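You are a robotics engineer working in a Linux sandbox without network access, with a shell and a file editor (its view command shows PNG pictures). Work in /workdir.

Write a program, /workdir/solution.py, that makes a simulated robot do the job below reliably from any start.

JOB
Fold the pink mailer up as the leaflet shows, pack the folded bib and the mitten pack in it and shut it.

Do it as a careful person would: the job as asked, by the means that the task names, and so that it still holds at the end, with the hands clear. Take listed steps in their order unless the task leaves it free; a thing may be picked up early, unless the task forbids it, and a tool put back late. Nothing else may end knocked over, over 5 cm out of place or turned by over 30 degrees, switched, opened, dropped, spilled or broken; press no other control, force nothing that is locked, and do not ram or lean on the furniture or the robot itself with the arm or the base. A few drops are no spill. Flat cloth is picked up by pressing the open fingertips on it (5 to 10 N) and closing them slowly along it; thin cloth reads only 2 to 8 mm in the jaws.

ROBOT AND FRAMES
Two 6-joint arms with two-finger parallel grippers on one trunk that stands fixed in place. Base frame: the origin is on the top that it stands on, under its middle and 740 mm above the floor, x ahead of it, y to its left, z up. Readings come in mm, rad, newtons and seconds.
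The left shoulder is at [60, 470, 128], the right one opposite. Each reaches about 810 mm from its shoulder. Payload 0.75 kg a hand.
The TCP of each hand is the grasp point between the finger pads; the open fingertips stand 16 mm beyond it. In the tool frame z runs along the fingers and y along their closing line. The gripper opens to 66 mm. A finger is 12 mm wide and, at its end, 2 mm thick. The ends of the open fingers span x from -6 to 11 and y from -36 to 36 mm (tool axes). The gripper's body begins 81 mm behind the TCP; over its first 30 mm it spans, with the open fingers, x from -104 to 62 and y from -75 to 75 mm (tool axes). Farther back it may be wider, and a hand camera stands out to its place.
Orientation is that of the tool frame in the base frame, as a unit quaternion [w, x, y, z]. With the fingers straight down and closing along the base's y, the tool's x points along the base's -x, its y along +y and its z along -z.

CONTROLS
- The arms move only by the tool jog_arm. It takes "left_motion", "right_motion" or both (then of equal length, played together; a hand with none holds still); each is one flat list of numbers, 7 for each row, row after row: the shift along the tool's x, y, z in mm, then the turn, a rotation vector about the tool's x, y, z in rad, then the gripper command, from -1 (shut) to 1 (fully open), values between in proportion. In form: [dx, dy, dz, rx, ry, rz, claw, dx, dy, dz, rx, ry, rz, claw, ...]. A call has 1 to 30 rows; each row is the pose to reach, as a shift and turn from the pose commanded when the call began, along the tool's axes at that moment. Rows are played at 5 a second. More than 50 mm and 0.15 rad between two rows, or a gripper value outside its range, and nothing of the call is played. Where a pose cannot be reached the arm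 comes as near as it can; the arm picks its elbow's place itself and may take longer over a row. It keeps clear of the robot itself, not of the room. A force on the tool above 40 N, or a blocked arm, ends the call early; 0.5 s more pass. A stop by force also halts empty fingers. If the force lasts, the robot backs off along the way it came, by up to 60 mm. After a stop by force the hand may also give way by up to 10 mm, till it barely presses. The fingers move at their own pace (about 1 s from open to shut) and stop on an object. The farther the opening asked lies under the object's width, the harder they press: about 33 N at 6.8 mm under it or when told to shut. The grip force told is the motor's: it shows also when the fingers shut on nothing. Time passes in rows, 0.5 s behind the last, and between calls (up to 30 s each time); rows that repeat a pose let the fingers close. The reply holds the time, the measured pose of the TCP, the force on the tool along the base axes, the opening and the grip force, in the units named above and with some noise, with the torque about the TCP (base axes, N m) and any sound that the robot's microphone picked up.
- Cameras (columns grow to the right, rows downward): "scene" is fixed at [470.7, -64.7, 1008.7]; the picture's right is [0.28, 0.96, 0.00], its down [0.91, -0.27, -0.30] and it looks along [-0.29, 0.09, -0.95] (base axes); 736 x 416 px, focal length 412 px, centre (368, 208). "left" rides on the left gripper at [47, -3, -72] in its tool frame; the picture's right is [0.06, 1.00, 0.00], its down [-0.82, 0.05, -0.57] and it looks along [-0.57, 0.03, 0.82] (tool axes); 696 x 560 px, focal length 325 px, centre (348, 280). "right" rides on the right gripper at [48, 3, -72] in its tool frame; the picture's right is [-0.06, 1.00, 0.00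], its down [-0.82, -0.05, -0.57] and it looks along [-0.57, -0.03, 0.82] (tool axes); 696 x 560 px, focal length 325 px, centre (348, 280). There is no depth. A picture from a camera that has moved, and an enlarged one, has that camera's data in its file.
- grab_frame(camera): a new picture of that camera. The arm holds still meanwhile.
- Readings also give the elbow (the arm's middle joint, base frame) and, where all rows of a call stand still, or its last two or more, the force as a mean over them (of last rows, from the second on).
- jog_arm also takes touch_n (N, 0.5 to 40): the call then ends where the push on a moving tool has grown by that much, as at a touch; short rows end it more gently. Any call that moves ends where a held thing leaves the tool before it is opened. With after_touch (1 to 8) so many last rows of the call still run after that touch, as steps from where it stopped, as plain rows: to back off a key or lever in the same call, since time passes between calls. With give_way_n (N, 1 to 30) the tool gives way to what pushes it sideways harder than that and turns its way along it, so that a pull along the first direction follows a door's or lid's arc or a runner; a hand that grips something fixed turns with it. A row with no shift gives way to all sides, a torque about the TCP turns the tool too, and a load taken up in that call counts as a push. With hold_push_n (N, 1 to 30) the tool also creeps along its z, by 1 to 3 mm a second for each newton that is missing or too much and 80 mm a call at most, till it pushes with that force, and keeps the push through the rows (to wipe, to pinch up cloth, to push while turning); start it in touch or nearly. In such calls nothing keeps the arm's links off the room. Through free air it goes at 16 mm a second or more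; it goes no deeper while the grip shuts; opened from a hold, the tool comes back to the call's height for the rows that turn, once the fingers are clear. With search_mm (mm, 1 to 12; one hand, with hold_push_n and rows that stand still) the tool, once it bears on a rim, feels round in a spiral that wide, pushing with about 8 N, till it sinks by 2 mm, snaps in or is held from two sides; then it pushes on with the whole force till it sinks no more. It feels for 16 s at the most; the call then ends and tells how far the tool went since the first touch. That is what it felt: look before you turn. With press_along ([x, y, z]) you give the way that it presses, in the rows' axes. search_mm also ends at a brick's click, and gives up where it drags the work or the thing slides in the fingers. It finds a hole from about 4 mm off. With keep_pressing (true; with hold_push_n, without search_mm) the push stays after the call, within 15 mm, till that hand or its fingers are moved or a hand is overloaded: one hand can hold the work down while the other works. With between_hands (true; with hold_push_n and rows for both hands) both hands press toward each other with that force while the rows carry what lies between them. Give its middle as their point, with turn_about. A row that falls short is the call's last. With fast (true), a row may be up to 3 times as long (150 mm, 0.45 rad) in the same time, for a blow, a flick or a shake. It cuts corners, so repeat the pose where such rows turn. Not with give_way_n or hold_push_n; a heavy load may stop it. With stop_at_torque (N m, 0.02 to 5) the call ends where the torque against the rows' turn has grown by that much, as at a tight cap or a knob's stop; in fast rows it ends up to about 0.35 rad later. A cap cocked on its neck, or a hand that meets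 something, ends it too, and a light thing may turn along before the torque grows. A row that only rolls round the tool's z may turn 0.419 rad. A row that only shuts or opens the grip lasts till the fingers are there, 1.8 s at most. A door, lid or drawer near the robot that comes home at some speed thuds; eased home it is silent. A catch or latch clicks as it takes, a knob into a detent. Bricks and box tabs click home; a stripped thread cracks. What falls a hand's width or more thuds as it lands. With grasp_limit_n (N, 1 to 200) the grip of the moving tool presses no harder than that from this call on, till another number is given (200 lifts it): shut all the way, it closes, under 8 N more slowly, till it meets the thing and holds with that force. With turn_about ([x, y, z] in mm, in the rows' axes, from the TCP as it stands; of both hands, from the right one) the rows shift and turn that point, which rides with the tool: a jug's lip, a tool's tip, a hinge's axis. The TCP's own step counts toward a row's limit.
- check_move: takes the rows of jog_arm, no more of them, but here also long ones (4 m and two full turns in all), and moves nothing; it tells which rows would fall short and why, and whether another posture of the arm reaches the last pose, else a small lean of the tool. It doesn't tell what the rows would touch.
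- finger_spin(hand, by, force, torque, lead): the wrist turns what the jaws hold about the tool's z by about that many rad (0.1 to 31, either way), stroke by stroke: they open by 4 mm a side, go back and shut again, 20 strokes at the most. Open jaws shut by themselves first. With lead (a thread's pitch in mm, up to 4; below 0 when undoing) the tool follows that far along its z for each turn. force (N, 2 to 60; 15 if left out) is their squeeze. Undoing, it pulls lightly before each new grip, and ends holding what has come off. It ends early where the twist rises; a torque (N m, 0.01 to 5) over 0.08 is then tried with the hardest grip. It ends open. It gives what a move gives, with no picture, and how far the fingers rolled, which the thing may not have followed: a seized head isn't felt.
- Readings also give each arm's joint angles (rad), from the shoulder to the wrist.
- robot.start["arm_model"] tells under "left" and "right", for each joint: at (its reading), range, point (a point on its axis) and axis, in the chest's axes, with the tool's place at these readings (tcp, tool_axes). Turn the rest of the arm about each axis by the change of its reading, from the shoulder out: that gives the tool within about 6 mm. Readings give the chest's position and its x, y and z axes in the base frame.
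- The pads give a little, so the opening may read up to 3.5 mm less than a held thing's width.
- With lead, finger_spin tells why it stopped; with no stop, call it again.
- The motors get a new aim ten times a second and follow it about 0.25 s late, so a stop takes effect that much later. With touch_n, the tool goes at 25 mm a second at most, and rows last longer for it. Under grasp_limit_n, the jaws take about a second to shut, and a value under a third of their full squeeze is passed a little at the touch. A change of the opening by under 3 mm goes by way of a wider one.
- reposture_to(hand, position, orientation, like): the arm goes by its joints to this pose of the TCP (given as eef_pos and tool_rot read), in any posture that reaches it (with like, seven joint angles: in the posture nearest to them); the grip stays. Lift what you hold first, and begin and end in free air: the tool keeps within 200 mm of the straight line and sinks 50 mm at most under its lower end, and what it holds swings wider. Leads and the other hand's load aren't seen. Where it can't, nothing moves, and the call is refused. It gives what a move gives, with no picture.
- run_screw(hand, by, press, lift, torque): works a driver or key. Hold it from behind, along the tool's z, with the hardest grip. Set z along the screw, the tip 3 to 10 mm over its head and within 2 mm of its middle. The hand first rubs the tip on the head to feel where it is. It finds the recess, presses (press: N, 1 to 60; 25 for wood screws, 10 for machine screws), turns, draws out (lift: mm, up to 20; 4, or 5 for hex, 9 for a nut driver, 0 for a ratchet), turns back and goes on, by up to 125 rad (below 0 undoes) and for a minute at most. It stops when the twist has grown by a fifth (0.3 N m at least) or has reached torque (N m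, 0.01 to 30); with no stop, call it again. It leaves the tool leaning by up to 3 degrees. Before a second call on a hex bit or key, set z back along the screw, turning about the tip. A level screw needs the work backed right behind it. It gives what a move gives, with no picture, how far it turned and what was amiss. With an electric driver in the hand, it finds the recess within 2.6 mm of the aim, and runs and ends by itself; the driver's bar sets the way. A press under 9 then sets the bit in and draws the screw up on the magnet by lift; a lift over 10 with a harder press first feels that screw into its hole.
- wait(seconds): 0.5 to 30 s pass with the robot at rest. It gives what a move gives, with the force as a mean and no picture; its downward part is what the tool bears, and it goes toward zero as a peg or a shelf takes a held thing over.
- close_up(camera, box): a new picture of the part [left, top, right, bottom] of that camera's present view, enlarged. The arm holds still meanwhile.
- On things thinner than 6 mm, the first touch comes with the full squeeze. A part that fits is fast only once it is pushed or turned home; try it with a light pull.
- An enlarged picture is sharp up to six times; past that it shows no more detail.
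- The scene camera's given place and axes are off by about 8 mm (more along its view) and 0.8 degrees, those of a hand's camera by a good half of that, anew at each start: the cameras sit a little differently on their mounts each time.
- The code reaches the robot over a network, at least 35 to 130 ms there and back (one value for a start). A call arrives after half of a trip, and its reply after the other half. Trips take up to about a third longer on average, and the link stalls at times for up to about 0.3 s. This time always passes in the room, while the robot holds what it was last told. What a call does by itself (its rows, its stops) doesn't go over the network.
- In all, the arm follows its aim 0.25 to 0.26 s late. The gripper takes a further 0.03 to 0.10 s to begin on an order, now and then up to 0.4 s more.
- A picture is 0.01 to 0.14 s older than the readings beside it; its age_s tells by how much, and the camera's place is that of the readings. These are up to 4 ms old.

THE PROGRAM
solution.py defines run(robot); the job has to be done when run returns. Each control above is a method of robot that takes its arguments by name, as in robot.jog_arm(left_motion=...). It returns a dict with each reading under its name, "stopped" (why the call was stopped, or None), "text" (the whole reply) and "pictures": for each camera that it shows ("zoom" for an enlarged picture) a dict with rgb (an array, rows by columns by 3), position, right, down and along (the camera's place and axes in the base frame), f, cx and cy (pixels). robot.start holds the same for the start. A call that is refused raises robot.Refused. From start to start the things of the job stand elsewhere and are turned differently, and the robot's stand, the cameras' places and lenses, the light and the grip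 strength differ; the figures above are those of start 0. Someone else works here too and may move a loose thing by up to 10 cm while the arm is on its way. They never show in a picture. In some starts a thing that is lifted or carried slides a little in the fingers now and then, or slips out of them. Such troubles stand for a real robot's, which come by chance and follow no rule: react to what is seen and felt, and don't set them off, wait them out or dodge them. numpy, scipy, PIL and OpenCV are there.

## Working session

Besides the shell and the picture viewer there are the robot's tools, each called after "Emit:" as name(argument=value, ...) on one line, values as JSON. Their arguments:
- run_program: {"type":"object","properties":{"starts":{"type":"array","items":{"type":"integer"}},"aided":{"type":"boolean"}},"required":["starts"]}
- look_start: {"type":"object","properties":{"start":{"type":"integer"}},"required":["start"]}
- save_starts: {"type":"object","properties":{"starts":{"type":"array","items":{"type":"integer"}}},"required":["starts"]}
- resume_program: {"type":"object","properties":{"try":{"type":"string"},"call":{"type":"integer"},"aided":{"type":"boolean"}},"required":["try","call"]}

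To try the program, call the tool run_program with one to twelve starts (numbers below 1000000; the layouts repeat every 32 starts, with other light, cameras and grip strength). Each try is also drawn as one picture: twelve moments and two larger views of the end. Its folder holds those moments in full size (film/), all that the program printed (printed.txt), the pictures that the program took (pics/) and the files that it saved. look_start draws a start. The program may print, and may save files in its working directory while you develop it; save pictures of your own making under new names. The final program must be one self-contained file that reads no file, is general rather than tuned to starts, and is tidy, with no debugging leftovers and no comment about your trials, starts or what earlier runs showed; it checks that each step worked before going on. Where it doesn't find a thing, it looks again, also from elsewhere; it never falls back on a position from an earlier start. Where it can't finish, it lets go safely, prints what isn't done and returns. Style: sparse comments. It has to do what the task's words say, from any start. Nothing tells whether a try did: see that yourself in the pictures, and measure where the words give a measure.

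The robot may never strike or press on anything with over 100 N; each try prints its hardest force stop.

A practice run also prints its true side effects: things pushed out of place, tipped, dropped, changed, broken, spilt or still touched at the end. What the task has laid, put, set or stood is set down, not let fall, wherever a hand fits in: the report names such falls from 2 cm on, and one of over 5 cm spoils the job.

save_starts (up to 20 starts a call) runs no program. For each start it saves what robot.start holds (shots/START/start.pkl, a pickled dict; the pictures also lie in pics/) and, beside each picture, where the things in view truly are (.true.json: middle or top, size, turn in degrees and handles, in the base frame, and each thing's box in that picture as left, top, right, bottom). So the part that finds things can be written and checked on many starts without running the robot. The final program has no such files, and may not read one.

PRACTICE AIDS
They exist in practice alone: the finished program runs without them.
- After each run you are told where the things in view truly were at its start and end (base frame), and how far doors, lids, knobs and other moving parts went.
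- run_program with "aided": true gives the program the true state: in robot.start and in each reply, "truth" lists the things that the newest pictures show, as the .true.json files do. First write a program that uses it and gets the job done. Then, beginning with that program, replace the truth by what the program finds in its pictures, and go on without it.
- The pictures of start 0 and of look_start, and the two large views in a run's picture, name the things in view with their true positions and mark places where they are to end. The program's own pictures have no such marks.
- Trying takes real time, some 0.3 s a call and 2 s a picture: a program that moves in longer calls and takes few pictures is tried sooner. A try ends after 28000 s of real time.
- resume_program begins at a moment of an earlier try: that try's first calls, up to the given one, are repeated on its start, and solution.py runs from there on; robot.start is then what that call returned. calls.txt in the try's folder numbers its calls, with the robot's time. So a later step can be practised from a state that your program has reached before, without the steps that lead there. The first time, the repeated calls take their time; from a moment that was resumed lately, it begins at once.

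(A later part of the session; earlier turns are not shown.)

```bash
cd /workdir; cat src/d_calib.py src/e_card.py src/f_fold.py
```

```text
# ---------------------------------------------------------------- calibration

DOWN = frame(-Z, -X)
CAMERA = vec(47, 0, -72) - TIP
ERROR_SPREAD = vec(4, 4, 5, 0.8, 0.8, 2, 1.5, 1.5, 4, 2, 3, 6, 6, 6, 0.5, 0.5, 0.5)


def leaning(azimuth, lean, roll=0):
    """Fingers leaning from the vertical toward an azimuth; at roll 0 the camera rides on the upper side."""
    return rot(Z, azimuth) @ rot(Y, -lean) @ frame(-Z, X) @ rot(Z, roll)


def parked(arm):
    return arm.solve(pose(DOWN, (290, 400 * arm.side, 230)), arm.zero)[0]


def viewpoints(arm, blank, count):
    """Reachable views of the blank whose joint angles differ as much as they can."""
    rng, found = np.random.default_rng(0), []
    for _ in range(600):
        R = leaning(arm.side * rng.uniform(-165, -15), rng.uniform(0, 55), rng.uniform(-180, 180))
        sight = R @ unit((-0.45, 0, 0.9))
        spot = apply(blank, (rng.uniform(-20, 30), arm.side * rng.uniform(-10, 70), 0))
        tip = spot - sight * rng.uniform(190, 290) - R @ CAMERA
        if sight[2] > -0.65 or tip[2] < 70 or min(np.hypot(*(tip - k * R[:, 2])[:2]) for k in (0, 110, 220)) < 170:
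            continue
        q, miss = arm.solve(pose(R, tip), parked(arm))
        if miss < 1 and abs(q[3]) < 1.2 and 0.45 < q[2] and 0.45 < q[4] < 2.1 and abs(q[5]) < 2.8:
            found.append(q)
        if len(found) == 50:
            break
    if len(found) < count:
        raise Failed("the mailer lies out of the hands' sight")
    found, weight = vec(*found), vec(3, 2, 1.5, 2, 2, 0.6)
    chosen = [found[np.linalg.norm((found - found.mean(0)) * weight, axis=1).argmin()]]
    while len(chosen) < count:
        gaps = np.linalg.norm((found[:, None] - chosen) * weight, axis=2).min(1)
        chosen.append(found[gaps.argmax()])
    return sorted(chosen, key=lambda q: q[5])


def solve_errors(rig, views, corners, blank):
    """Errors of both arms and the blank's pose, from views of the blank and of the fingertips."""
    def residuals(x):
        out = [x[:34] / np.tile(ERROR_SPREAD, 2) * 0.35]
        sheet = blank @ flat(*x[34:])
        for i, hand in enumerate(HANDS):
            arm = rig[hand]
            arm.set_errors(x[17 * i:17 * i + 17])
            for view in views[hand]:
                camera = arm.correction(view["q"]) @ camera_pose(view["picture"]) @ arm.mount
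                error = inv(view["blank"] @ inv(sheet) @ camera)
                out += [apply(error, view["middle"]) - view["middle"], np.degrees(logm(error[:3, :3])) * 4]
            if hand in corners:
                seat, picture, seen = corners[hand]
                out.append(1.5 * (pixels(picture, apply(inv(seat @ arm.mount), FINGER_CORNERS)) - seen).ravel())
        return np.concatenate(out)

    fit = least_squares(residuals, np.r_[rig["left"].errors, rig["right"].errors, 0, 0, 0], max_nfev=8)
    return blank @ flat(*fit.x[34:]), np.sqrt(np.mean(residuals(fit.x)[34:] ** 2))


def calibrate(rig, blank, count=8):
    views, corners = {hand: [] for hand in HANDS}, {}
    for hand in HANDS:
        arm, offset = rig[hand], np.eye(4)
        for q in viewpoints(arm, blank, count):
            rig.swing({hand: q})
            picture = rig.picture(hand)
            camera = arm.correction(arm.q) @ camera_pose(picture) @ arm.mount
            rough, _ = find_blank(picture, camera)
            fits = [fit_blank(picture, inv(camera) @ guess) for guess in (offset @ blank, rough)]
            seen, middle, share = max(fits, key=lambda fit: fit[2])
            if share > 0.5:
                views[hand].append(dict(q=arm.q, picture=picture, blank=seen, middle=middle,
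                                        seat=inv(arm.reading) @ camera_pose(picture)))
                offset = camera @ seen @ inv(blank)
        rig.swing({hand: parked(arm)})
        seats = np.mean([view["seat"] for view in views[hand]], axis=0)
        corners[hand] = (pose(orthonormal(seats[:3, :3]), seats[:3, 3]), picture,
                         find_finger_corners([view["picture"] for view in views[hand]]))
    blank, rest = solve_errors(rig, views, corners, blank)
    print("calibrated", [len(v) for v in views.values()], round(rest, 2))
    return blank


# ---------------------------------------------------------------- the mailer

HINGE, SKIN = 1.3, 1.2  # height of the creases' axes and half the card's thickness


def both_sides(half):
    return half + [(x, -y) for x, y in half[::-1]]


ENDS = {1: "front", -1: "back"}
BASE = both_sides([(-54, 88.3), (54, 88.3)])
WALL = both_sides([(54, 85), (117, 85)])
EAR = [(57.7, 85), (57.7, 131), (61.6, 135), (99.2, 135), (113.5, 110), (115, 85)]
OUTER = [(-55.5, 88.3), (-55.5, 151.2), (55.5, 151.2), (55.5, 88.3)]
TOP = [(-51, 151.2), (-51, 158.1), (51, 158.1), (51, 151.2)]
INNER = [(-51, 158.1), (-48.3, 219.7), (48.3, 219.7), (51, 158.1)]
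LID = both_sides([(116.7, 77), (222.5, 77)])
WING = [(120, 77.2), (125, 95), (140.4, 113.8), (164.8, 131.5), (197, 131.7), (216.5, 77.2)]
FLAP = both_sides([(222.5, 73), (262, 72), (276, 63), (279.7, 52)])


def crease_x(x, angle):
    return pose(p=(x, 0, HINGE)) @ pose(rot(-Y, angle)) @ pose(p=(-x, 0, -HINGE))


def crease_y(y, angle):
    return pose(p=(0, y, HINGE)) @ pose(rot(X, angle)) @ pose(p=(0, -y, -HINGE))


def wall(angle):
    return crease_x(54, angle)


def ear(wall_angle, angle):
    return wall(wall_angle) @ crease_y(84.9, angle)


def mirror(end, side):
    return np.diag([end, side, 1, 1.0])


def panels(angles):
    """Pose and outline of every panel in the mailer's axes, each named as its crease is."""
    lid = mirror(-1, 1) @ wall(angles["back"]) @ crease_x(116.7, angles["lid"])
    found = {"base": (np.eye(4), BASE), "lid": (lid, LID), "flap": (lid @ crease_x(222.5, angles["flap"]), FLAP)}
    for end, name in ENDS.items():
        found[name] = mirror(end, 1) @ wall(angles[name]), WALL
    for hand, side in SIDE.items():
        for end, name in ENDS.items():
            found[f"{hand} {name} ear"] = mirror(end, side) @ ear(angles[name], angles[f"{hand} {name} ear"]), EAR
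        found[f"{hand} wing"] = lid @ mirror(1, side) @ crease_y(77.2, angles[f"{hand} wing"]), WING
        T = mirror(1, side)
        for name, outline in (("outer", OUTER), ("top", TOP), ("inner", INNER)):
            T = T @ crease_y(outline[0][1], angles[f"{hand} {name}"])
            found[f"{hand} {name}"] = T, outline
    return found


def inside(outline, points):
    corners = np.array(outline, "f4")
    return np.array([cv2.pointPolygonTest(corners, (float(x), float(y)), False) >= 0 for x, y in points[:, :2]])


_T = np.linspace(0, 1, 48)[:, None]
FINGER = np.concatenate([vec(x0, y0, 0) * (1 - _T) + vec(x1, y1, -70) * _T
                         for x0, x1 in ((-5.5, -34.5), (5.5, 25.5)) for y0, y1 in ((0, 5), (2, 30))])


def grip_for(opening):
    return min(1.0, opening / 33 - 1)


def fingertip(R, point, finger=NO_PUSH, opening=66):
    """Pose with the inner edge of one fingertip at a point: that of the finger lying toward a direction."""
    return pose(R, vec(*point) - R[:, 1] * np.sign(R[:, 1] @ finger) * (opening + 1.2) / 2)


def against(panel, outline, R, spot, finger=NO_PUSH, opening=0):
    """Pose in which a finger (or both, if shut) just touches a panel's underside, its tip at a spot of it."""
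    under = -panel[:3, 2]
    tip = apply(panel, (*spot, HINGE - SKIN))
    side = np.sign(R[:, 1] @ finger)
    points = np.concatenate([FINGER * (1, s, 1) for s in ([side] if side else [1, -1])])
    points = apply(inv(panel) @ pose(R, tip), points)
    depth = points[inside(outline, points), 2].max(initial=HINGE - SKIN) - HINGE + SKIN
    return fingertip(R, tip + depth * under, finger, opening)


def hull(near, far, step=12):
    """Points on a tapering block between two rectangles (x0, x1, y0, y1, z)."""
    sizes = np.maximum(abs(np.diff(near))[:3], abs(np.diff(far))[:3])[::2]
    u, v, w = np.meshgrid(*[np.linspace(0, 1, int(size / step) + 2) for size in (*sizes, near[4] - far[4])])
    u, v, w = (t[(u % 1 == 0) | (v % 1 == 0) | (w % 1 == 0)] for t in (u, v, w))
    x0, x1, y0, y1, z = np.outer(near, 1 - w) + np.outer(far, w)
    return np.c_[x0 + u * (x1 - x0), y0 + v * (y1 - y0), z]


JAW = np.r_[hull((-5.5, 5.5, 0, 2, 0), (-34.5, 25.5, 5, 30, -70)), hull((-34, 26, 5, 30, -77), (-33, 28, 0, 36, -98))]
BODY = np.concatenate([hull((*box, front), (*box, back)) for *box, front, back in (
    (-31, 26, -75, 75, -98, -128), (27, 60, -22, 22, -82, -128), (-107, -30, -30, 30, -117, -159),
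    (-41, 36, -38, 38, -128, -232))])


def hand_points(T, opening):
    jaw = JAW + (0, opening / 2, 0)
    return apply(T, np.r_[jaw, jaw * (1, -1, 1), BODY])


def park(job, *hands):
    for hand in hands:
        travel(job, hand, job.rig[hand].tip_at(parked(job.rig[hand])), 66)


def card_points(job):
    clouds = []
    for T, outline in panels(job.angles).values():
        (x0, y0), (x1, y1) = np.min(outline, 0), np.max(outline, 0)
        points = hull((x0, x1, y0, y1, HINGE), (x0, x1, y0, y1, HINGE), 7)
        clouds.append(apply(job.base @ T, points[inside(outline, points)]))
    return np.concatenate(clouds)


def travel(job, hand, T, opening, then=()):
    """Take a hand to a pose through free air, round the card, the robot's post and the other hand."""
    arm, other = job.rig[hand], job.rig[HANDS[hand == "left"]]
    obstacles = cKDTree(np.r_[card_points(job), hand_points(other.tip, other.opening)])

    def clearance(q):
        P = np.concatenate([hand_points(arm.tip_at(q), w) for w in {round(arm.opening), opening}])
        radius = np.hypot(P[:, 0], P[:, 1])
        post = np.minimum(radius - 22, np.maximum(radius - 50, P[:, 2] - 105))
        return min(obstacles.query(P, distance_upper_bound=25)[0].min(), post.min(), P[:, 2].min() - 2, 22)

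    def along(a, b):
        count = int(abs(b - a) @ (0.5, 0.5, 0.5, 0.2, 0.25, 0.1) * 60) + 2
        return min(clearance(a + (b - a) * t) for t in np.linspace(0, 1, count))

    def aside(q, out, up):
        q, miss = arm.solve(pose(p=(0, out * arm.side, up)) @ arm.tip_at(q), q)
        return [q] if miss < 1 else []

    start, goal = arm.aim, arm.posture(T, then)
    enough, best = min(clearance(start), clearance(goal), 16) - 2, (-np.inf, None)
    detours = [[]] + [[q for end, use in ((start, first), (goal, last)) if use for q in aside(end, *shift)]
                      for shift in ((0, 50), (60, 50), (0, 120), (90, 110), (160, 170), (0, 220))
                      for first, last in ((1, 0), (0, 1), (1, 1))]
    for detour in detours:
        way = [start, *detour, goal]
        best = max(best, (min(map(along, way, way[1:])), way), key=lambda option: option[0])
        if best[0] >= enough:
            break
    if best[0] < enough: note(job.rig, "TIGHT", hand, np.r_[best[0], enough, np.degrees(start), np.degrees(goal)])
    for q in best[1][1:]:
        job.rig.swing({hand: q}, {hand: grip_for(opening)})


class Corner:
    """The mailer's axes mirrored so that the chosen end lies at +x and the chosen hand's side at +y."""

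    def __init__(self, job, hand, end=1):
        self.job, self.rig, self.hand, self.end = job, job.rig, hand, end
        self.other = HANDS[hand == "left"]
        self.mirror, self.flip = mirror(end, SIDE[hand]), mirror(1, end * SIDE[hand])

    def world(self, T):
        return self.job.base @ self.mirror @ T @ self.flip

    def local(self, T):
        return self.mirror @ inv(self.job.base) @ T @ self.flip

    def step(self, T, push=NO_PUSH, opening=None):
        return Step(self.world(T), (self.job.base @ self.mirror)[:3, :3] @ push,
                    None if opening is None else grip_for(opening))

    def move(self, speed, *steps, hand=None, **options):
        steps = [step if isinstance(step, Step) else self.step(step) for step in steps]
        if not self.rig.move(speed, options=options, **{hand or self.hand: steps}):
            raise Failed("a hand met something")

    def go(self, T, opening, then=(), hand=None):
        then = [step.T if isinstance(step, Step) else self.world(step) for step in then]
        travel(self.job, hand or self.hand, self.world(T), opening, then)

    def hold(self, R, x, y, force=16, height=25):
        """The other hand presses the card onto the table."""
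        self.go(pose(R, (x, y, height)), 0, hand=self.other)
        T = pose(R, (x, y, 3.5))
        self.move(40, T, self.step(T, -force * Z), hand=self.other)

    def let_go(self, *shifts):
        T = self.local(self.rig[self.other].target)
        self.move(90, T, *[pose(p=shift) @ T for shift in shifts], hand=self.other)


# ---------------------------------------------------------------- folding

WALL_SPRING, EAR_SPRING = 2.5, 0.85  # N mm per degree, folded slowly


def slide(job, goal, spots, force=7):
    """Both hands press on the mailer's floor and take it to a new place on the table."""
    rig, start = job.rig, job.base
    touch = {hand: pose(leaning(-100, 16, 90), (*spot, 3.5)) for hand, spot in spots.items()}
    corners = [Corner(job, hand) for hand in HANDS]
    for c in corners:
        c.go(pose(p=(0, 0, 22)) @ touch[c.hand], 0)
    rig.move(40, **{c.hand: [c.step(touch[c.hand]), c.step(touch[c.hand], -force * Z)] for c in corners})
    seats = {c.hand: inv(start) @ c.world(touch[c.hand]) for c in corners}
    ways = [blend(start, goal, t) for t in np.linspace(0, 1, 9)]
    paths = {hand: [Step(B @ seat, force * (0.4 * unit((B @ seat - A @ seat)[:3, 3]) - Z)) for A, B in zip(ways, ways[1:])]
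             for hand, seat in seats.items()}
    before = [rig[hand].tip[:3, 3] for hand in HANDS]
    if not rig.move(45, **{hand: path + [Step(path[-1].T, -force * Z)] for hand, path in paths.items()}):
        raise Failed("the mailer would not slide")
    after = [rig[hand].tip[:3, 3] for hand in HANDS]
    for hand in HANDS: note(rig, "slid", hand)
    turn = np.degrees(np.angle(complex(*(after[0] - after[1])[:2]) / complex(*(before[0] - before[1])[:2])))
    job.base = flat(*np.mean(after, 0)[:2], turn) @ flat(*-np.mean(before, 0)[:2], 0) @ start
    rig.move(60, **{hand: [rig[hand].tip, pose(p=(0, 0, 25)) @ rig[hand].tip] for hand in HANDS})


def pry(c, R, x, edge, length, lift):
    """Lift a flat flap by pushing on its edge toward its crease and carrying that edge upward."""
    def at(y, z):
        return fingertip(R, (x, y, z), -Z)

    c.go(at(edge + 12, 25), 66)
    c.move(40, at(edge + 8, 7), at(edge + 6, 1.5), c.step(at(edge + 6, 1.5), -2 * Z))
    c.move(15, c.step(at(edge, 1.5), vec(0, -5, -2)), c.step(at(edge, 1.5), vec(0, -11, -2)))
    start = c.local(c.rig[c.hand].tip)[:3, 3] - at(0, 0)[:3, 3]
    note(c.rig, "pry", c.hand, start)

    def arc(a):
        out = vec(0, cosd(a), sind(a))
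        return c.step(at(*(start + length * (out - Y))[1:]), -12 * out)

    c.move(15, *[arc(a) for a in np.linspace(0, lift, 6)])
    note(c.rig, "pried", c.hand)
    c.job.robot.wait(seconds=1.5)
    end = c.local(c.rig[c.hand].target)
    c.move(50, end, pose(p=(0, 10, 3)) @ end, pose(p=(0, 25, 0)) @ end)


def fork(angle, azimuth, lean):
    """Fingers from the side, the lower one flat under a wall at this angle."""
    return frame(leaning(azimuth, lean)[:, 2], -wall(angle)[:3, 0])


def wall_push(angle, spot):
    return wall(angle)[:3, 2] * WALL_SPRING * angle / (spot[0] - 54)


def raise_wall(c, top):
    """With the ear pried up: slide a finger under it and on under the wall, and turn the wall up."""
    opening, spot = 36, (95, 75)

    def at(y, z):
        return fingertip(fork(0, -90, 55), (spot[0], y, z), -Z, opening)

    steps = []
    for a in np.linspace(22, top, round((top - 22) / 16) + 1):
        R = fork(a - 8, np.interp(a, (30, 80), (-89, -95)), np.interp(a, (10, 55, 90, 120), (55, 66, 66, 62)))
        panel = wall(a)
        steps.append(c.step(against(panel, WALL, R, spot, -panel[:3, 2], opening), wall_push(a, spot)))
    c.go(at(155, 25), opening, steps)
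    c.move(60, at(145, 3.5))
    c.move(25, at(93, 3.5), touch_n=12)
    note(c.rig, "under", c.hand)
    c.move(30, c.step(at(92, 15), 1.5 * Z))
    extra = c.rig.follow(c.hand, steps)
    c.rig.follow(c.hand, steps[-1:] * 3, extra=extra)
    back = [Step(step.T) for step in steps[:len(steps) // 2 - 2:-1]]
    c.move(70, *back)
    T = c.local(back[-1].T)
    c.move(90, pose(p=(0, 80, 25)) @ T)
    c.job.angles[ENDS[c.end]] = 0.6 * top
    note(c.rig, "raised", c.hand)


def overfold_wall(c, y, azimuth, start, top, leave):
    spot = (102, y)

    def at(a):
        R = leaning(azimuth, np.interp(a, (90, 150), (66, 58)), 135)
        return against(wall(a), WALL, R, spot)

    def pushing(a):
        return c.step(at(a), wall_push(a, spot) * np.interp(a, (start, top), (0, 1)) ** 0.5)

    near = pose(p=-12 * wall(start)[:3, 2]) @ at(start)
    away = near @ pose(p=(0, 0, -25))
    c.go(pose(p=(0, 25, 10)) @ away, 0, [near, at(top)])
    c.move(90, away, near)
    extra = c.rig.follow(c.hand, [pushing(a) for a in np.linspace(start, 124, 6)[1:]])
    c.let_go(*leave)
    note(c.rig, "left", c.hand)
    c.rig.follow(c.hand, [pushing(a) for a in (136, top, top, top, top, top)], extra=extra)
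    c.move(70, *[at(a) for a in np.linspace(top, 76, 6)], at(76) @ pose(p=(0, 0, -50)))
    c.job.angles[ENDS[c.end]] = 0.6 * top
    note(c.rig, "overfolded", c.hand)
```

```bash
cd /workdir; cat dev/dbg.py dev/mk.sh dev/dry.py dev/e18.py dev/geo.py dev/lib2.py dev/lib3.py dev/mont.py
```

```text
# ---- development helpers
import pickle, os, collections
np.set_printoptions(precision=1, suppress=True, linewidth=200)
TRUTH = {}
SEEN = set()
def short(n): return n.replace('pink mailer ', '').replace('right ', 'R').replace('left ', 'L').replace(' wall', '').replace('wall ', '').replace(' ', '_')
class Spy:
    def __init__(s, robot): s._r = robot; s.start = robot.start; s.Refused = robot.Refused; s.calls = 0; s.note(robot.start)
    def note(s, r):
        if 'truth' in r:
            SEEN.clear()
            for t in r['truth']: TRUTH[short(t['name'])] = t; SEEN.add(short(t['name']))
        if r.get('stopped'): print('   STOP', r['stopped'][:150])
        extra = [l[:160] for l in r['text'].split('\n') if l and 'left_eef_pos' in r and not l.startswith(('clock', 'left_', 'right_', 'chest', 'left joints', 'right joints', 'stop'))]
        if extra: print('   TXT', extra)
        return r
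    def __getattr__(s, n):
        def f(**k): s.calls += 1; return s.note(getattr(s._r, n)(**k))
        return f
def true_box():
    m = TRUTH['pink_mailer']; return flat(*m['centre'][:2], m['yaw'] - 90)
def angles():
    m = TRUTH.get('pink_mailer')
    if not m: return ''
    return f"B{m['centre'][0]:.0f},{m['centre'][1]:.0f},{m['centre'][2]:.0f} {m['yaw']-90:.0f}° " + (f"t{m['tilt']} " if m['tilt'] else '') + ' '.join(f"{n}{'' if n in SEEN else '?'}={t['now']:.0f}" for n, t in sorted(TRUTH.items()) if abs(t.get('now', 0)) > 0.4)
def fm(v,n=1): return ','.join(f'{x:.{n}f}' for x in np.round(v,n)+0)
def show(rig, tag, box, *hands):
    o = f"#{rig.robot.calls} {tag}"
    for h in hands:
        a = rig[h]; T = inv(box) @ a.tip; G = inv(box) @ a.target
        o += f" |{h[0]} {fm(G[:3,3],0)} e {fm(T[:3,3]-G[:3,3])} F {fm(box[:3,:3].T@a.force,0)}" + (f" w{a.opening:.1f}" if 0.5<a.opening<65 else '')
    print(o, '|', angles())
def save(rig, name, **more):
    pickle.dump(dict(more, arms=rig.arms if False else {h: {k: v for k, v in vars(a).items()} for h, a in rig.arms.items()}), open(name + '.pkl', 'wb'))
    print('saved', name, 'at call', rig.robot.calls)
def restore(robot, blob):
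    d = pickle.loads(blob); rig = Rig.__new__(Rig); rig.robot = robot; rig.reply = robot.start; rig.arms = {}
    for h, v in d['arms'].items():
        a = Arm.__new__(Arm); vars(a).update(v); rig.arms[h] = a
        q = a.q; a.read(robot.start)
        if apart(a.tip_at(q), a.tip)[0] > 1:
            a.command, a.aim, a.anchored, a.push, a.heading = a.reading, a.q, False, NO_PUSH, np.zeros(6); a.grip = -1 if a.opening < 8 else 1
    return rig, d
import atexit
LOG = []
_play = Rig.play
def _logged(s, tracks, *a, **k):
    r = _play(s, tracks, *a, **k)
    LOG.append(dict(call=s.robot.calls, moved=list(tracks), reply={k: v for k, v in s.reply.items() if k not in ('pictures', 'text')},
                    **{h: dict(q=x.q, aim=x.aim, command=x.command, heading=x.heading.copy(), n=len(tracks.get(h, [])), last=[t[0] for t in tracks.get(h, [])[-3:]]) for h, x in s.arms.items()}))
    return r
Rig.play = _logged
def dump_log(): pickle.dump(LOG, open('log.pkl', 'wb'))
JOB = [None]
def note(rig, tag, hand=None, more=None):
    box = JOB[0].base if JOB[0] else np.eye(4)
    o = f"#{rig.robot.calls} {tag}"
    if hand:
        a = rig[hand]; T = inv(box) @ a.tip; G = inv(box) @ a.target
        o += f" {hand[0]} {fm(G[:3,3],0)} e {fm(T[:3,3]-G[:3,3],0)} P {fm(box[:3,:3].T@a.push,0)} F{np.linalg.norm(rig['left'].force):.0f}/{np.linalg.norm(rig['right'].force):.0f}" + (f" w{a.opening:.0f}" if 0.5<a.opening<65 else '')
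    if more is not None and tag != 'follow': o += ' ' + fm(more)
    now = angles().split(); print(o, '|', ' '.join(w for w in now if w not in PREV)); PREV[:] = now
PREV = []
class Job:
    def __init__(s, robot, rig, base): s.robot, s.rig, s.base = robot, rig, base; s.angles = collections.defaultdict(float); JOB[0] = s
def resume(robot):
    robot = Spy(robot); rig, d = restore(robot, BLOB); job = Job(robot, rig, d['blank']); job.bias = d.get('bias'); job.angles.update(d.get('angles', {})); return job
def relook(job):
    if 'centre' not in TRUTH.get('pink_mailer', {}): return
    if job.bias is None: job.bias = job.base @ inv(true_box())
    e = inv(job.bias @ true_box()) @ job.base; print('  relook off', fm(e[:2,3]), round(yaw_of(e),1))
    job.base = job.bias @ true_box()
    for k, v in true_angles().items(): job.angles[k] = v
def tname(k): return {'flap': 'tuck_flap'}.get(k, k.replace('left ', 'R').replace('right ', 'L').replace('wing', 'lid_wing').replace(' ', '_'))
def true_angles(): return {k: TRUTH[tname(k)]['now'] for k in panels(collections.defaultdict(float)) if tname(k) in TRUTH and k != 'base'}
def keep(job, name): save(job.rig, name, blank=job.base, bias=job.bias, angles=dict(job.angles))
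ASSUME = {}
#!/bin/bash
# mk.sh experiment.py [state.pkl]
cd /workdir
cat src/[a-y]_*.py dev/dbg.py > solution.py
if [ -n "$2" ]; then python3 -c "import sys;print('BLOB =',repr(open('$2','rb').read()))" >> solution.py; fi
cat $1 >> solution.py
python3 -m py_compile solution.py
# kinematic dry run of solution.py (needs a BLOB state)
import runpy,sys,io,contextlib,numpy as np,pickle,traceback
G=runpy.run_path('/workdir/solution.py'); g=G['run'].__globals__
class Refused(Exception): pass
class Fake:
    Refused=Refused
    def __init__(s):
        d=pickle.loads(G['BLOB']); s.cmd={h:v['command'].copy() for h,v in d['arms'].items()}; s.t=0
        s.arms={}
        for h,v in d['arms'].items():
            a=G['Arm'].__new__(G['Arm']); vars(a).update(v); s.arms[h]=a
        s.q={h:a.q for h,a in s.arms.items()}; s.g={h:a.grip for h,a in s.arms.items()}; s.start=s.reply(); s.n=0
    def reply(s):
        r={'stopped':None,'text':'','clock':s.t,'pictures':{k:None for k in('left','right','scene','zoom')}}
        for h,a in s.arms.items():
            s.q[h]=a.inverse(s.cmd[h],s.q[h])[0]; T=a.nominal(s.q[h]+a.lag[:,0]*a.gravity(s.q[h])); x,y,z,w=G['Rotation'].from_matrix(T[:3,:3]).as_quat()
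            r.update({h+'_eef_pos':T[:3,3],h+'_tool_rot':[w,x,y,z],h+'_joint angles':np.insert(s.q[h],2,0),h+'_grip_width':33*(1+s.g[h]),h+'_wrist_force':[0,0,0]})
        return r
    def jog_arm(s,**k):
        s.n+=1
        for h in s.cmd:
            mm=k.get(h+"_motion")
            if mm is None: continue
            m=np.array(mm).reshape(-1,7); prev=np.eye(4); f=3 if k.get('fast') else 1
            for r in m:
                T=G['pose'](G['expm'](r[3:6]),r[:3]); dd,aa=G['apart'](prev,T); prev=T
                if dd>50*f or aa>.15*f: raise Refused(f'row too long {dd} {aa}')
                s.q[h]=s.arms[h].inverse(s.cmd[h]@T,s.q[h])[0]
            s.cmd[h]=s.cmd[h]@T; s.g[h]=m[-1,6]
        s.t+=len(m)*.2+.6
        return s.reply()
    def reposture_to(s,hand,position,orientation,like=None):
        w,x,y,z=orientation; s.cmd[hand]=G['pose'](G['Rotation'].from_quat([x,y,z,w]).as_matrix(),position); s.t+=1; s.q[hand]=np.delete(like,2) if like else s.q[hand]; return s.reply()
    def wait(s,seconds): s.t+=seconds; return s.reply()
    def grab_frame(s,camera): return s.reply()
    def close_up(s,**k): return s.reply()
import collections; g['TRUTH'].update({k:{'now':20.0} for k in 'front back lid tuck_flap Rfront_ear Lfront_ear Rback_ear Lback_ear Router Rtop Rinner Louter Ltop Linner Rlid_wing Llid_wing'.split()})
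GEO=dict(g); exec(open('/workdir/dev/geo.py').read(),GEO); WARN=[]
_p=g['Rig'].play
def audit(s,tracks,*a,**k):
    import inspect; swing=inspect.stack()[1].function=='swing'; worst={}; n=max(map(len,tracks.values()))
    box=g['JOB'][0].base if g['JOB'][0] else np.eye(4); A={g['tname'](k):v for k,v in g['JOB'][0].angles.items()} if swing and g['JOB'][0] else {}
    for i in sorted(set(list(range(0,n,2))+[n-1])):
        P={h:(s[h].tip_at(tracks[h][min(i,len(tracks[h])-1)][0]),33*(1+tracks[h][min(i,len(tracks[h])-1)][2])) if h in tracks else (s[h].target,33*(1+s[h].grip)) for h in s.arms}
        for h in tracks:
            o=[x for x in P if x!=h][0]; c=GEO['clear'](*P[h],A,box,GEO['cloud'](*P[o]),skip=() if swing else tuple(GEO['panels']({})))
            for kk,v in c.items():
                if (swing or kk[1][0]!='f' or kk[0]!='table'): worst[kk]=min(v,worst.get(kk,99))
    b=GEO['brief'](worst,4)
    j5=[np.degrees(t[0][3:5]) for h in tracks for t in tracks[h]]
    if not swing and min(abs(j[1]) for j in j5)<18: b+=f' j5={min(abs(j[1]) for j in j5):.0f}'
    if b: WARN.append(f"#{s.robot.calls+1} {'swing' if swing else 'move'} {list(tracks)} {b}")
    return _p(s,tracks,*a,**k)
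g['Rig'].play=audit
f=Fake(); o=io.StringIO(); import os; os.chdir('/tmp')
try:
    with contextlib.redirect_stdout(o): G['run'](f)
    print('dry ok',f.n,'moves',round(f.t),'s')
except Exception: print(o.getvalue()[-400:]); print(traceback.format_exc()[-700:])
if len(sys.argv)>1: print(o.getvalue())
print('\n'.join(WARN))
def run(robot):
    job=resume(robot); rig=job.rig; rig.picture('scene'); relook(job)
    c=Corner(job,'left',-1)
    c.hold(leaning(90,15,90),76,-30)
    pry(c,fork(0,-90,55),76,135,50,45); note(rig,'off'); job.angles['left back ear']=22
    c.let_go((0,0,20)); relook(job); park(job,'left','right')
    for i in range(3):
        slide(job,flat(222,48,-47),dict(left=(-75,66),right=(80,75))); rig.picture('scene'); relook(job)
        if abs(yaw_of(job.base)+47)<3: break
    park(job,'left'); keep(job,'a1')
    c.hold(leaning(25,50,60),-25,45,16)
    raise_wall(c,118); rig.picture('scene'); relook(job); keep(job,'a2')
    if TRUTH['back']['now']<19: return
    overfold_wall(c,62,-135,68,148,[(0,0,3),(-70,-30,10),(-130,-80,20)]); keep(job,'a3')
    job.robot.wait(seconds=3); note(rig,'end')
# offline geometry: hand point cloud, card panels, pole
from scipy.spatial import cKDTree
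def _loft(a,b,step=7):
    # a,b = (x0,x1,y0,y1,z)
    P=[]; n=int(abs(a[4]-b[4])/step)+2
    for k,t in enumerate(np.linspace(0,1,n)):
        x0,x1,y0,y1,z=np.array(a)*(1-t)+np.array(b)*t
        xs=np.linspace(x0,x1,int((x1-x0)/step)+2); ys=np.linspace(y0,y1,int(abs(y1-y0)/step)+2)
        P+=[(x,y,z) for i,x in enumerate(xs) for j,y in enumerate(ys) if k in(0,n-1) or i in(0,len(xs)-1) or j in(0,len(ys)-1)]
    return np.array(P)
_F=np.r_[_loft((-3,8,0,2,17),(-32,28,5,30,-53),5),_loft((-32,28,5,30,-60),(-30,30,0,36,-81),9)]
_BODY={'rail':_loft((-28,28,-75,75,-81),(-28,28,-75,75,-111),10),'cam':_loft((30,62,-22,22,-65),(30,62,-22,22,-111),10),
       'bracket':_loft((-104,-28,-30,30,-100),(-104,-28,-30,30,-142),12),'wrist':_loft((-38,38,-38,38,-111),(-38,38,-38,38,-215),14)}
def hand_parts(T,w):
    T=T@pose(p=-TIP); d={k:apply(T,v) for k,v in _BODY.items()}
    for n,s in(('f+',1),('f-',-1)):
        P=(_F+(0,w/2,0))*(1,s,1); d[n+'tip']=apply(T,P[P[:,2]>5]); d[n]=apply(T,P[P[:,2]<=5])
    return d
def _hinge(p,axis,a): return pose(p=p)@pose(rot(axis,a))@pose(p=-np.array(p,float))
def panels(A):
    g=lambda k:A.get(k,0); h=1.3; out={'base':(np.eye(4),[(-54,-88),(54,-88),(54,88),(-54,88)])}
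    fw=_hinge((54,0,h),-Y,g('front')); bw=_hinge((-54,0,h),Y,g('back')); lid=bw@_hinge((-116.7,0,h),Y,g('lid'))
    out['front']=(fw,[(54,-85),(117.2,-85),(117.2,85),(54,85)]); out['back']=(bw,[(-54,-85),(-116.7,-85),(-116.7,85),(-54,85)])
    out['lid']=(lid,[(-116.7,-77),(-222.5,-77),(-222.5,77),(-116.7,77)])
    out['tuck_flap']=(lid@_hinge((-222.5,0,h),Y,g('tuck_flap')),[(-222.5,-73),(-262,-72),(-276,-63),(-279.7,-52),(-279.7,52),(-276,63),(-262,72),(-222.5,73)])
    for n,s in(('R',1),('L',-1)):
        m=lambda P,sx=1:[(x*sx,y*s) for x,y in P]; ear=[(57.7,85),(115,85),(113.5,110),(99.2,135),(61.6,135),(57.7,131)]
        out[n+'front_ear']=(fw@_hinge((0,84.9*s,h),X*s,g(n+'front_ear')),m(ear)); out[n+'back_ear']=(bw@_hinge((0,84.9*s,h),X*s,g(n+'back_ear')),m(ear,-1))
        out[n+'lid_wing']=(lid@_hinge((0,77.2*s,h),X*s,g(n+'lid_wing')),m([(-120,77.2),(-121.6,86),(-125,95),(-131,104),(-140.4,113.8),(-151,122.6),(-164.8,131.5),(-197,131.7),(-216.5,77.2)]))
        o=_hinge((0,88.3*s,h),X*s,g(n+'outer')); t=o@_hinge((0,151.25*s,h),X*s,g(n+'top')); i=t@_hinge((0,158.1*s,h),X*s,g(n+'inner'))
        out[n+'outer']=(o,m([(-55.5,88.3),(55.5,88.3),(55.5,151.2),(-55.5,151.2)])); out[n+'top']=(t,m([(-51,151.2),(51,151.2),(51,158.1),(-51,158.1)]))
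        out[n+'inner']=(i,m([(-51,158.1),(51,158.1),(48.3,219.7),(39,223),(-39,223),(-48.3,219.7)]))
    return out
def _sd(P,T,poly):
    # signed clearance of a solid's points from a convex panel; negative = the solid crosses it
    Q=apply(inv(T),P); V=np.array(poly,float); E=np.roll(V,-1,0)-V; N=E[:,::-1]*(1,-1); N/=np.linalg.norm(N,axis=1)[:,None]
    if ((V.mean(0)-V)*N).sum()>0: N=-N
    e=((Q[:,None,:2]-V)*N).sum(2).max(1); z=Q[:,2]-1.3; ins=e<0
    if ins.any() and z[ins].min()<1.3 and z[ins].max()>-1.3:
        near=ins&(abs(z)<5)
        if near.any(): return -min(1.3-z[ins].min(),z[ins].max()+1.3,-e[near].min())
    return np.hypot(np.maximum(e,0),np.maximum(abs(z)-1.3,0)).min()
def clear(T,w,A,box=np.eye(4),other=None,skip=()):
    parts=hand_parts(T,w); out={}; pn=panels(A)
    for k,P in parts.items():
        Pb=apply(inv(box),P)
        for n,(M,poly) in pn.items():
            if n not in skip: out[n,k]=_sd(Pb,M,poly)
        out['table',k]=P[:,2].min(); r=np.hypot(P[:,0],P[:,1])
        out['pole',k]=min((r-22).min(),np.maximum(r-50,P[:,2]-105).min())
        if other is not None: out['hand',k]=other.query(P)[0].min()-3
    return out
def cloud(T,w): return cKDTree(np.concatenate(list(hand_parts(T,w).values())))
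def brief(c,lim=6):
    best={}
    for (n,k),v in c.items():
        kk=(n,'tip' if 'tip' in k else '')
        if v<lim and v<best.get(kk,(99,))[0]: best[kk]=(v,k)
    return ' '.join(f'{n}/{k}:{v:.0f}' for (n,_),(v,k) in sorted(best.items(),key=lambda t:t[1][0]))
def draw(items,name='/tmp/a.png',sc=1.15):
    # items: list of (angles, [(T,w),...]) in box frame; three views each
    rows=[]
    for A,hands in items:
        views=[]
        for u,v,o in((X,Z,(190,270)),(Y,Z,(200,270)),(Y,-X,(200,140))):
            im=np.full((int(290*sc),int(400*sc),3),255,'u1'); px=lambda P:np.round(np.c_[o[0]+P@u,o[1]-P@v]*sc).astype('i4')
            for (T,w),c in zip(hands,((200,120,0),(0,150,0))):
                for P in hand_parts(T,w).values(): cv2.polylines(im,[cv2.convexHull(px(P))],True,c,1,cv2.LINE_AA)
            for n,(M,poly) in panels(A).items(): cv2.polylines(im,[px(apply(M,[(x,y,1.3) for x,y in poly]))],True,(120,60,220),1,cv2.LINE_AA)
            views.append(im)
        rows.append(np.hstack(views))
    cv2.imwrite(name,np.vstack(rows))
def qs(arm,T):
    try: return np.round(np.degrees(arm.posture(T))).astype(int)
    except Failed: return None
import glob,pickle,sys
_src=''.join(open(f).read() for f in sorted(glob.glob('/workdir/src/[a-y]_*.py')))
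exec(compile(_src,'src','exec'))
np.set_printoptions(precision=2,suppress=True,linewidth=200)
def arms_of(path):
    d=pickle.load(open(path,'rb')); out={}
    for h,v in d['arms'].items():
        a=Arm.__new__(Arm); vars(a).update(v); out[h]=a
    return out,d
exec(open('/workdir/dev/lib2.py').read())
import collections
arms,_d=arms_of('/workdir/dev/s4.pkl')
_G=dict(globals()); exec(open('/workdir/dev/geo.py').read(),_G)
clear,cloud,brief,qs,draw=[_G[k] for k in('clear','cloud','brief','qs','draw')]
class J:
    def __init__(s,base): s.base=base; s.rig=arms; s.angles=collections.defaultdict(float)
import sys,glob
from PIL import Image,ImageDraw
# usage: mont.py cols scale files...
cols=int(sys.argv[1]); sc=float(sys.argv[2]); fs=sys.argv[3:]
ims=[Image.open(f).convert('RGB') for f in fs]
ims=[i.resize((int(i.width*sc),int(i.height*sc)),Image.LANCZOS) for i in ims]
w=max(i.width for i in ims); rows=[ims[i:i+cols] for i in range(0,len(ims),cols)]
W=Image.new('RGB',(w*cols,sum(max(i.height for i in r) for r in rows))); d=ImageDraw.Draw(W); y=0;k=0
for r in rows:
    for j,i in enumerate(r):
        W.paste(i,(j*w,y)); d.text((j*w+3,y+2),fs[k].split('/')[-1][:-4],fill=(255,255,0)); k+=1
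    y+=max(i.height for i in r)
W.save('/tmp/a.png')
```

```bash
cd /workdir; cat src/c_vision.py; ls runs; tail -60 runs/029_start4/printed.txt; tail -30 runs/029_start4/calls.txt
```

```text
# ---------------------------------------------------------------- pictures

CARD = 3.0
# Half of the blank's outline; x runs from the lid to the front wall, y across.
OUTLINE = [
    [(106.3, 0), (107.5, 5.4), (112, 9.4), (117.2, 11), (117.2, 85), (115, 86.5), (113.5, 110), (99.2, 135),
     (61.6, 135), (57.7, 131)],
    [(55.5, 138), (55.5, 152)], [(51.2, 153), (48.3, 219.7), (39.2, 219.7)], [(17.4, 219.7), (0, 219.7)],
    [(0, 219.7), (-17.4, 219.7)], [(-39.2, 219.7), (-48.3, 219.7), (-51.2, 153)], [(-55.5, 152), (-55.5, 138)],
    [(-57.7, 131), (-61.6, 135), (-99.3, 135), (-113.6, 110.5), (-115.2, 86.5)],
    [(-121.6, 86), (-125, 95), (-131, 104), (-140.4, 113.8), (-151, 122.6), (-164.8, 131.5), (-197, 131.7),
     (-216.3, 78.5)],
    [(-223.3, 73), (-257, 72.8), (-266, 71), (-274, 66), (-278, 59.5), (-279.7, 52), (-279.7, 0)]]
SLOTS = [[(x + 11.3 * s, 82.2 - 2.3 * s), (x - 11.3 * s, 82.2 - 2.3 * s)] for x in (-28.4, 28.4) for s in (1, -1)]
FINGER_CORNERS = vec((7.7, -33.6, 17.5), (-2.6, -33.6, 17.3), (7.7, 33.6, 17.5), (-2.6, 33.6, 17.3))


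def edge_samples(lines, step=4.0):
    """Points along both halves of the given lines, with their outward normals."""
    points, normals = [], []
    for line in lines:
        for a, b in zip(vec(*line), vec(*line[1:])):
            length = np.linalg.norm(b - a)
            count = int(length / step) if length > 5 else 0
            for side in (1, -1):
                for k in range(count):
                    x, y = a + (b - a) * (k + 0.5) / count
                    points.append((x, y * side, CARD))
                    normals.append(((b - a)[1] / length, -(b - a)[0] / length * side, 0))
    return vec(*points), vec(*normals)


BLANK_EDGES = edge_samples(OUTLINE + SLOTS)


def camera_pose(picture):
    return pose(orthonormal(np.c_[picture["right"], picture["down"], picture["along"]]), picture["position"])


def pixels(picture, P):
    """Pixels of points given in the camera's axes."""
    return P[..., :2] / np.maximum(P[..., 2:], 1) * picture["f"] + (picture["cx"], picture["cy"])


def on_plane(picture, camera, uv, height):
    uv = np.asarray(uv, float)
    rays = np.c_[(uv - (picture["cx"], picture["cy"])) / picture["f"], np.ones(len(uv))] @ camera[:3, :3].T
    return camera[:3, 3] + rays * ((height - camera[2, 3]) / np.minimum(rays[:, 2], -0.05))[:, None]


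def sample(image, uv):
    return cv2.remap(image, (uv[..., 0] - 0.5).astype("f4"), (uv[..., 1] - 0.5).astype("f4"), cv2.INTER_LINEAR,
                     borderMode=cv2.BORDER_REPLICATE)


def magenta(rgb):
    r, g, b = np.moveaxis(rgb.astype("f4"), 2, 0)
    return r + b - 2 * g


def pink_mask(rgb):
    smooth = cv2.GaussianBlur(rgb, (0, 0), 1.0)
    share = magenta(smooth) / (smooth.sum(2) + 40.0)
    return share > max(0.06, 0.5 * np.percentile(share, 99.5))


def find_blank(picture, camera):
    """Rough pose of the flat blank, by trying all turns of its shape on the pink area."""
    scale, half = 4.0, 200
    grid = (np.dstack(np.meshgrid(*[np.arange(-half, half)] * 2, indexing="ij")) * scale)
    ground = np.dstack([grid, np.full(grid.shape[:2], CARD)])
    uv = pixels(picture, apply(inv(camera), ground))
    pink = sample(pink_mask(picture["rgb"]).astype("f4"), uv)
    bright = sample(picture["rgb"].max(2).astype("f4"), uv)
    seen = (uv > 0).all(2) & (uv < picture["rgb"].shape[1::-1]).all(2) & (bright > 0.4 * np.median(bright[pink > 0.5]))
    score = ((2 * pink - 1) * seen).astype("f4")
    half_outline = vec(*[p for line in OUTLINE for p in line])
    shape = np.r_[half_outline, half_outline[::-1] * (1, -1)]
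    best = (-np.inf,)
    for yaw in range(-180, 180, 3):
        template = np.zeros((151, 151), "f4")
        corners = shape @ rot(Z, yaw)[:2, :2].T / scale + 75
        cv2.fillPoly(template, [np.round(corners[:, ::-1]).astype("i4")], 1.0)
        _, value, _, (j, i) = cv2.minMaxLoc(cv2.matchTemplate(score, template, cv2.TM_CCORR))
        best = max(best, (value / template.sum(), (i + 75 - half) * scale, (j + 75 - half) * scale, yaw))
    return flat(*best[1:]), best[0]


def fit_blank(picture, guess, reaches=(40, 30, 22, 15, 10, 7, 5, 4, 3, 3), edges=BLANK_EDGES):
    """Pose of the flat blank in the camera's axes, the middle of what was seen, and the share of edges found."""
    colour, bright = magenta(picture["rgb"]), picture["rgb"].max(2).astype("f4")
    level, dark, T = np.percentile(colour, 97), 0.33 * np.percentile(bright, 90), guess
    for reach in reaches:
        P, N = apply(T, edges[0]), edges[1] @ T[:3, :3].T
        uv = pixels(picture, P)
        inside = (P[:, 2] > 30) & (uv > 4).all(1) & (uv < vec(*colour.shape[::-1]) - 4).all(1)
        if inside.sum() < 30:
            return guess, guess[:3, 3], 0.0
        P, N, uv = P[inside], N[inside], uv[inside]
        n = (pixels(picture, P + 0.1 * np.cross(T[:3, 2], N)) - uv)[:, ::-1] * (1, -1)
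        n *= (np.sign(((pixels(picture, P + 0.1 * N) - uv) * n).sum(1)) / np.linalg.norm(n, axis=1))[:, None]
        steps = np.arange(-reach - 1, reach + 1.01, 0.5)
        profile = sample(cv2.GaussianBlur(colour, (0, 0), max(0.8, reach / 12)), uv[:, None] + steps[:, None] * n[:, None])
        fall, steps = profile[:, :-2] - profile[:, 2:], steps[1:-1]
        k = np.clip((fall * np.exp(-0.5 * (steps / reach) ** 2)).argmax(1), 1, len(steps) - 2)
        a, b, c = (fall[np.arange(len(k)), k + d] for d in (-1, 0, 1))
        shift = steps[k] + 0.25 * np.clip((a - c) / np.minimum(a - 2 * b + c, -1e-6), -2, 2)
        beyond = sample(bright, (uv + (shift + 9)[:, None] * n)[:, None])[:, 0]
        good = (b > 0.1 * level / max(1, reach / 10)) & (beyond > dark)
        if good.sum() < 30:
            return guess, guess[:3, 3], 0.0
        P, n, shift = P[good], n[good], shift[good]
        pull = np.c_[n, -(n * P[:, :2]).sum(1) / P[:, 2]] * picture["f"] / P[:, 2:]
        middle, x = P.mean(0), np.zeros(6)
        J = np.c_[pull, np.cross(P - middle, pull)]
        for _ in range(6):
            rest = shift - J @ x
            spread = max(0.35, 1.5 * np.median(abs(rest)))
            w = 1 / (1 + (rest / spread / 1.5) ** 2) ** 2 / spread ** 2
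            x = np.linalg.solve(J.T @ (J * w[:, None]) + np.diag([0.01] * 3 + [300] * 3), J.T @ (w * shift))
        T = pose(expm(x[3:]), middle + x[:3]) @ pose(p=-middle) @ T
    return T, middle, (abs(shift - J @ x) < 1).sum() / inside.sum()


def find_finger_corners(pictures):
    """The two inner corners of each open fingertip, in pixels."""
    stack = np.sort([cv2.GaussianBlur(p["rgb"][..., 0].astype("f4"), (0, 0), 0.7) for p in pictures], axis=0)
    light = stack[-max(1, len(pictures) // 3):].mean(0)
    width = light.shape[1]
    dark = light < 0.5 * (np.median(light[150:280, 300:400]) + np.percentile(light[280:420], 10))
    labels = cv2.connectedComponents(cv2.morphologyEx(dark.astype("u1"), cv2.MORPH_OPEN, np.ones((3, 3))))[1]

    def edge(a, b, outward):
        shares, steps = np.linspace(0, 1, 14), np.arange(-7, 7.01, 0.25)
        for _ in range(2):
            n = unit(b - a)[::-1] * (1, -1)
            n *= np.sign(n @ outward)
            rise = np.diff(sample(light, (a + shares[:, None] * (b - a))[:, None] + steps[:, None] * n), axis=1)
            rise = np.maximum(rise - 0.5 * rise.max(1, keepdims=True), 1e-9)
            slope, level = np.polyfit(shares, rise @ (steps[1:] - 0.125) / rise.sum(1), 1)
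            a, b = a + level * n, b + (level + slope) * n
        return np.cross([*a, 1], [*b, 1])

    corners = []
    for side, columns in ((-1, slice(120, width // 2)), (1, slice(width // 2, width - 120))):
        part = np.zeros_like(labels)
        part[130:340, columns] = labels[130:340, columns]
        points = np.argwhere(part == np.bincount(part[part > 0]).argmax())[:, ::-1] + 0.5
        a = points[(points @ (0.6 * side, 0.8)).argmin()]
        near = points[np.linalg.norm(points - a, axis=1) < 60]
        b = near[(near @ (0.99 * side, 0.13)).argmin()]
        end = edge(a + 0.2 * (b - a), a + 0.8 * (b - a), (-side, 0))
        for flank in (edge(a + (12 * side, 2), a + (45 * side, 11), (0, -1)),
                      edge(b + (3 * side, 7), b + (18 * side, 42), (-side, 0))):
            crossing = np.cross(end, flank)
            corners.append(crossing[:2] / crossing[2])
    return vec(*corners)
003_start6
004_start10
005_start9
006_start4
007_start2
007_start6
008_start4
009_start4
010_start4
011_start4
012_start4
013_start4
014_start4
015_start4
016_start4
017_start4
018_start4
019_start4
020_start4
021_start4
022_start4
023_start4
024_start4
025_start4
026_start4
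027_start4
028_start4
029_start4
  relook off 0.0,0.0 -0.0
#5 flip l -71,127,53 e -1,-1,1 P 0,0,0 F3/17 -0.5,-0.2,-0.6,-0.1,1.2,0.6 | B192,-13,2 2°
#8 pry l -76,116,29 e -1,-2,1 P 0,-11,-2 F11/19 1.5,133.4,2.5 | B192,-14,2
#9 pried l -76,99,65 e -2,2,-7 P 0,-8,-8 F5/19 | B192,-15,2 Rback_ear=7
#11 off | 
  relook off 0.0,1.0 -0.0
#13 flip l 119,407,227 e 0,-1,0 P 0,0,0 F3/3 0.7,0.2,0.4,-0.2,-1.2,-1.2 | B192,-14,2
#19 slid l 36,161,3 e -1,1,-1 P 0,0,-7 F9/9 | B216,42,2 -38°
#19 slid r 31,-49,3 e -1,-1,-1 P 0,0,-7 F9/9 | 
  relook off 3.8,9.1 -9.1
#25 slid l -60,87,4 e -2,-1,-1 P 0,0,-7 F9/11 | B223,46,2 -45° Lfront_ear=1 Rback_ear=6
#25 slid r 70,-77,4 e 1,-2,-1 P 0,0,-7 F9/11 | 
  relook off -0.1,1.8 -1.7
saved a1 at call 28
#32 flip l -89,146,41 e -3,-5,-1 P 0,0,0 F4/23 0.7,-0.4,0.5,0.9,1.3,0.4 | 
#35 under l -95,82,19 e 1,3,1 P 0,0,0 F6/24 w36 | B224,41,2 -42° Louter=1 Rback_ear=25
#37 follow l -91,65,26 e 2,7,0 P 1,0,1 F6/24 w36 | Rback_ear=78
#38 follow l -81,67,37 e 1,3,-2 P 2,-3,1 F5/25 w37 | B225,40,2 -41° Rback_ear=88 back=11
#39 follow l -68,70,45 e -2,1,-3 P 3,-4,2 F11/25 w38 | B225,38,2 -40° Rback_ear=87 back=20 lid=-4
#40 follow l -54,72,48 e 8,-2,6 P 5,-5,2 F5/25 w36 | B226,37,2 Rback_ear=96 back=10 lid=-1
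#41 follow l -41,75,46 e 5,-1,2 P 3,-3,-1 F5/24 w36 | back=9
#42 follow l -29,77,40 e 2,-2,-3 P 2,-3,-3 F4/24 w35 | Rback_ear=80 back=7
#43 follow l -19,80,32 e -1,0,-4 P 1,-1,-3 F5/24 w35 | Rback_ear=53
#44 follow l -19,80,32 e 0,-1,-3 P 1,-1,-1 F3/24 w35 | 
#45 follow l -19,80,32 e 0,-1,-2 P 0,0,0 F3/25 w35 | 
#46 follow l -19,80,32 e 0,-2,-1 P 0,1,1 F4/25 w35 | 
#48 raised l -68,150,70 e 0,-1,0 P 0,0,0 F5/24 w35 | Rback_ear=41 back=6 lid?=-1
  relook off -8.1,5.0 -5.0
saved a2 at call 49
56 155.8 s jog_arm
57 155.9 s grab_frame
58 158.0 s jog_arm
59 160.0 s jog_arm
60 162.4 s jog_arm
61 165.5 s jog_arm
62 168.0 s jog_arm
63 168.1 s grab_frame
64 172.3 s jog_arm
65 174.7 s jog_arm
66 177.9 s jog_arm
67 181.6 s jog_arm
68 186.8 s reposture_to
69 188.2 s jog_arm
70 189.4 s jog_arm
71 192.6 s jog_arm
72 193.8 s jog_arm
73 195.3 s jog_arm
74 197.0 s jog_arm
75 198.6 s jog_arm
76 200.3 s jog_arm
77 201.9 s jog_arm
78 203.5 s jog_arm
79 205.1 s jog_arm
80 206.3 s jog_arm
81 207.6 s jog_arm
82 208.6 s jog_arm
83 212.8 s jog_arm
84 214.6 s jog_arm
85 214.7 s grab_frame
```

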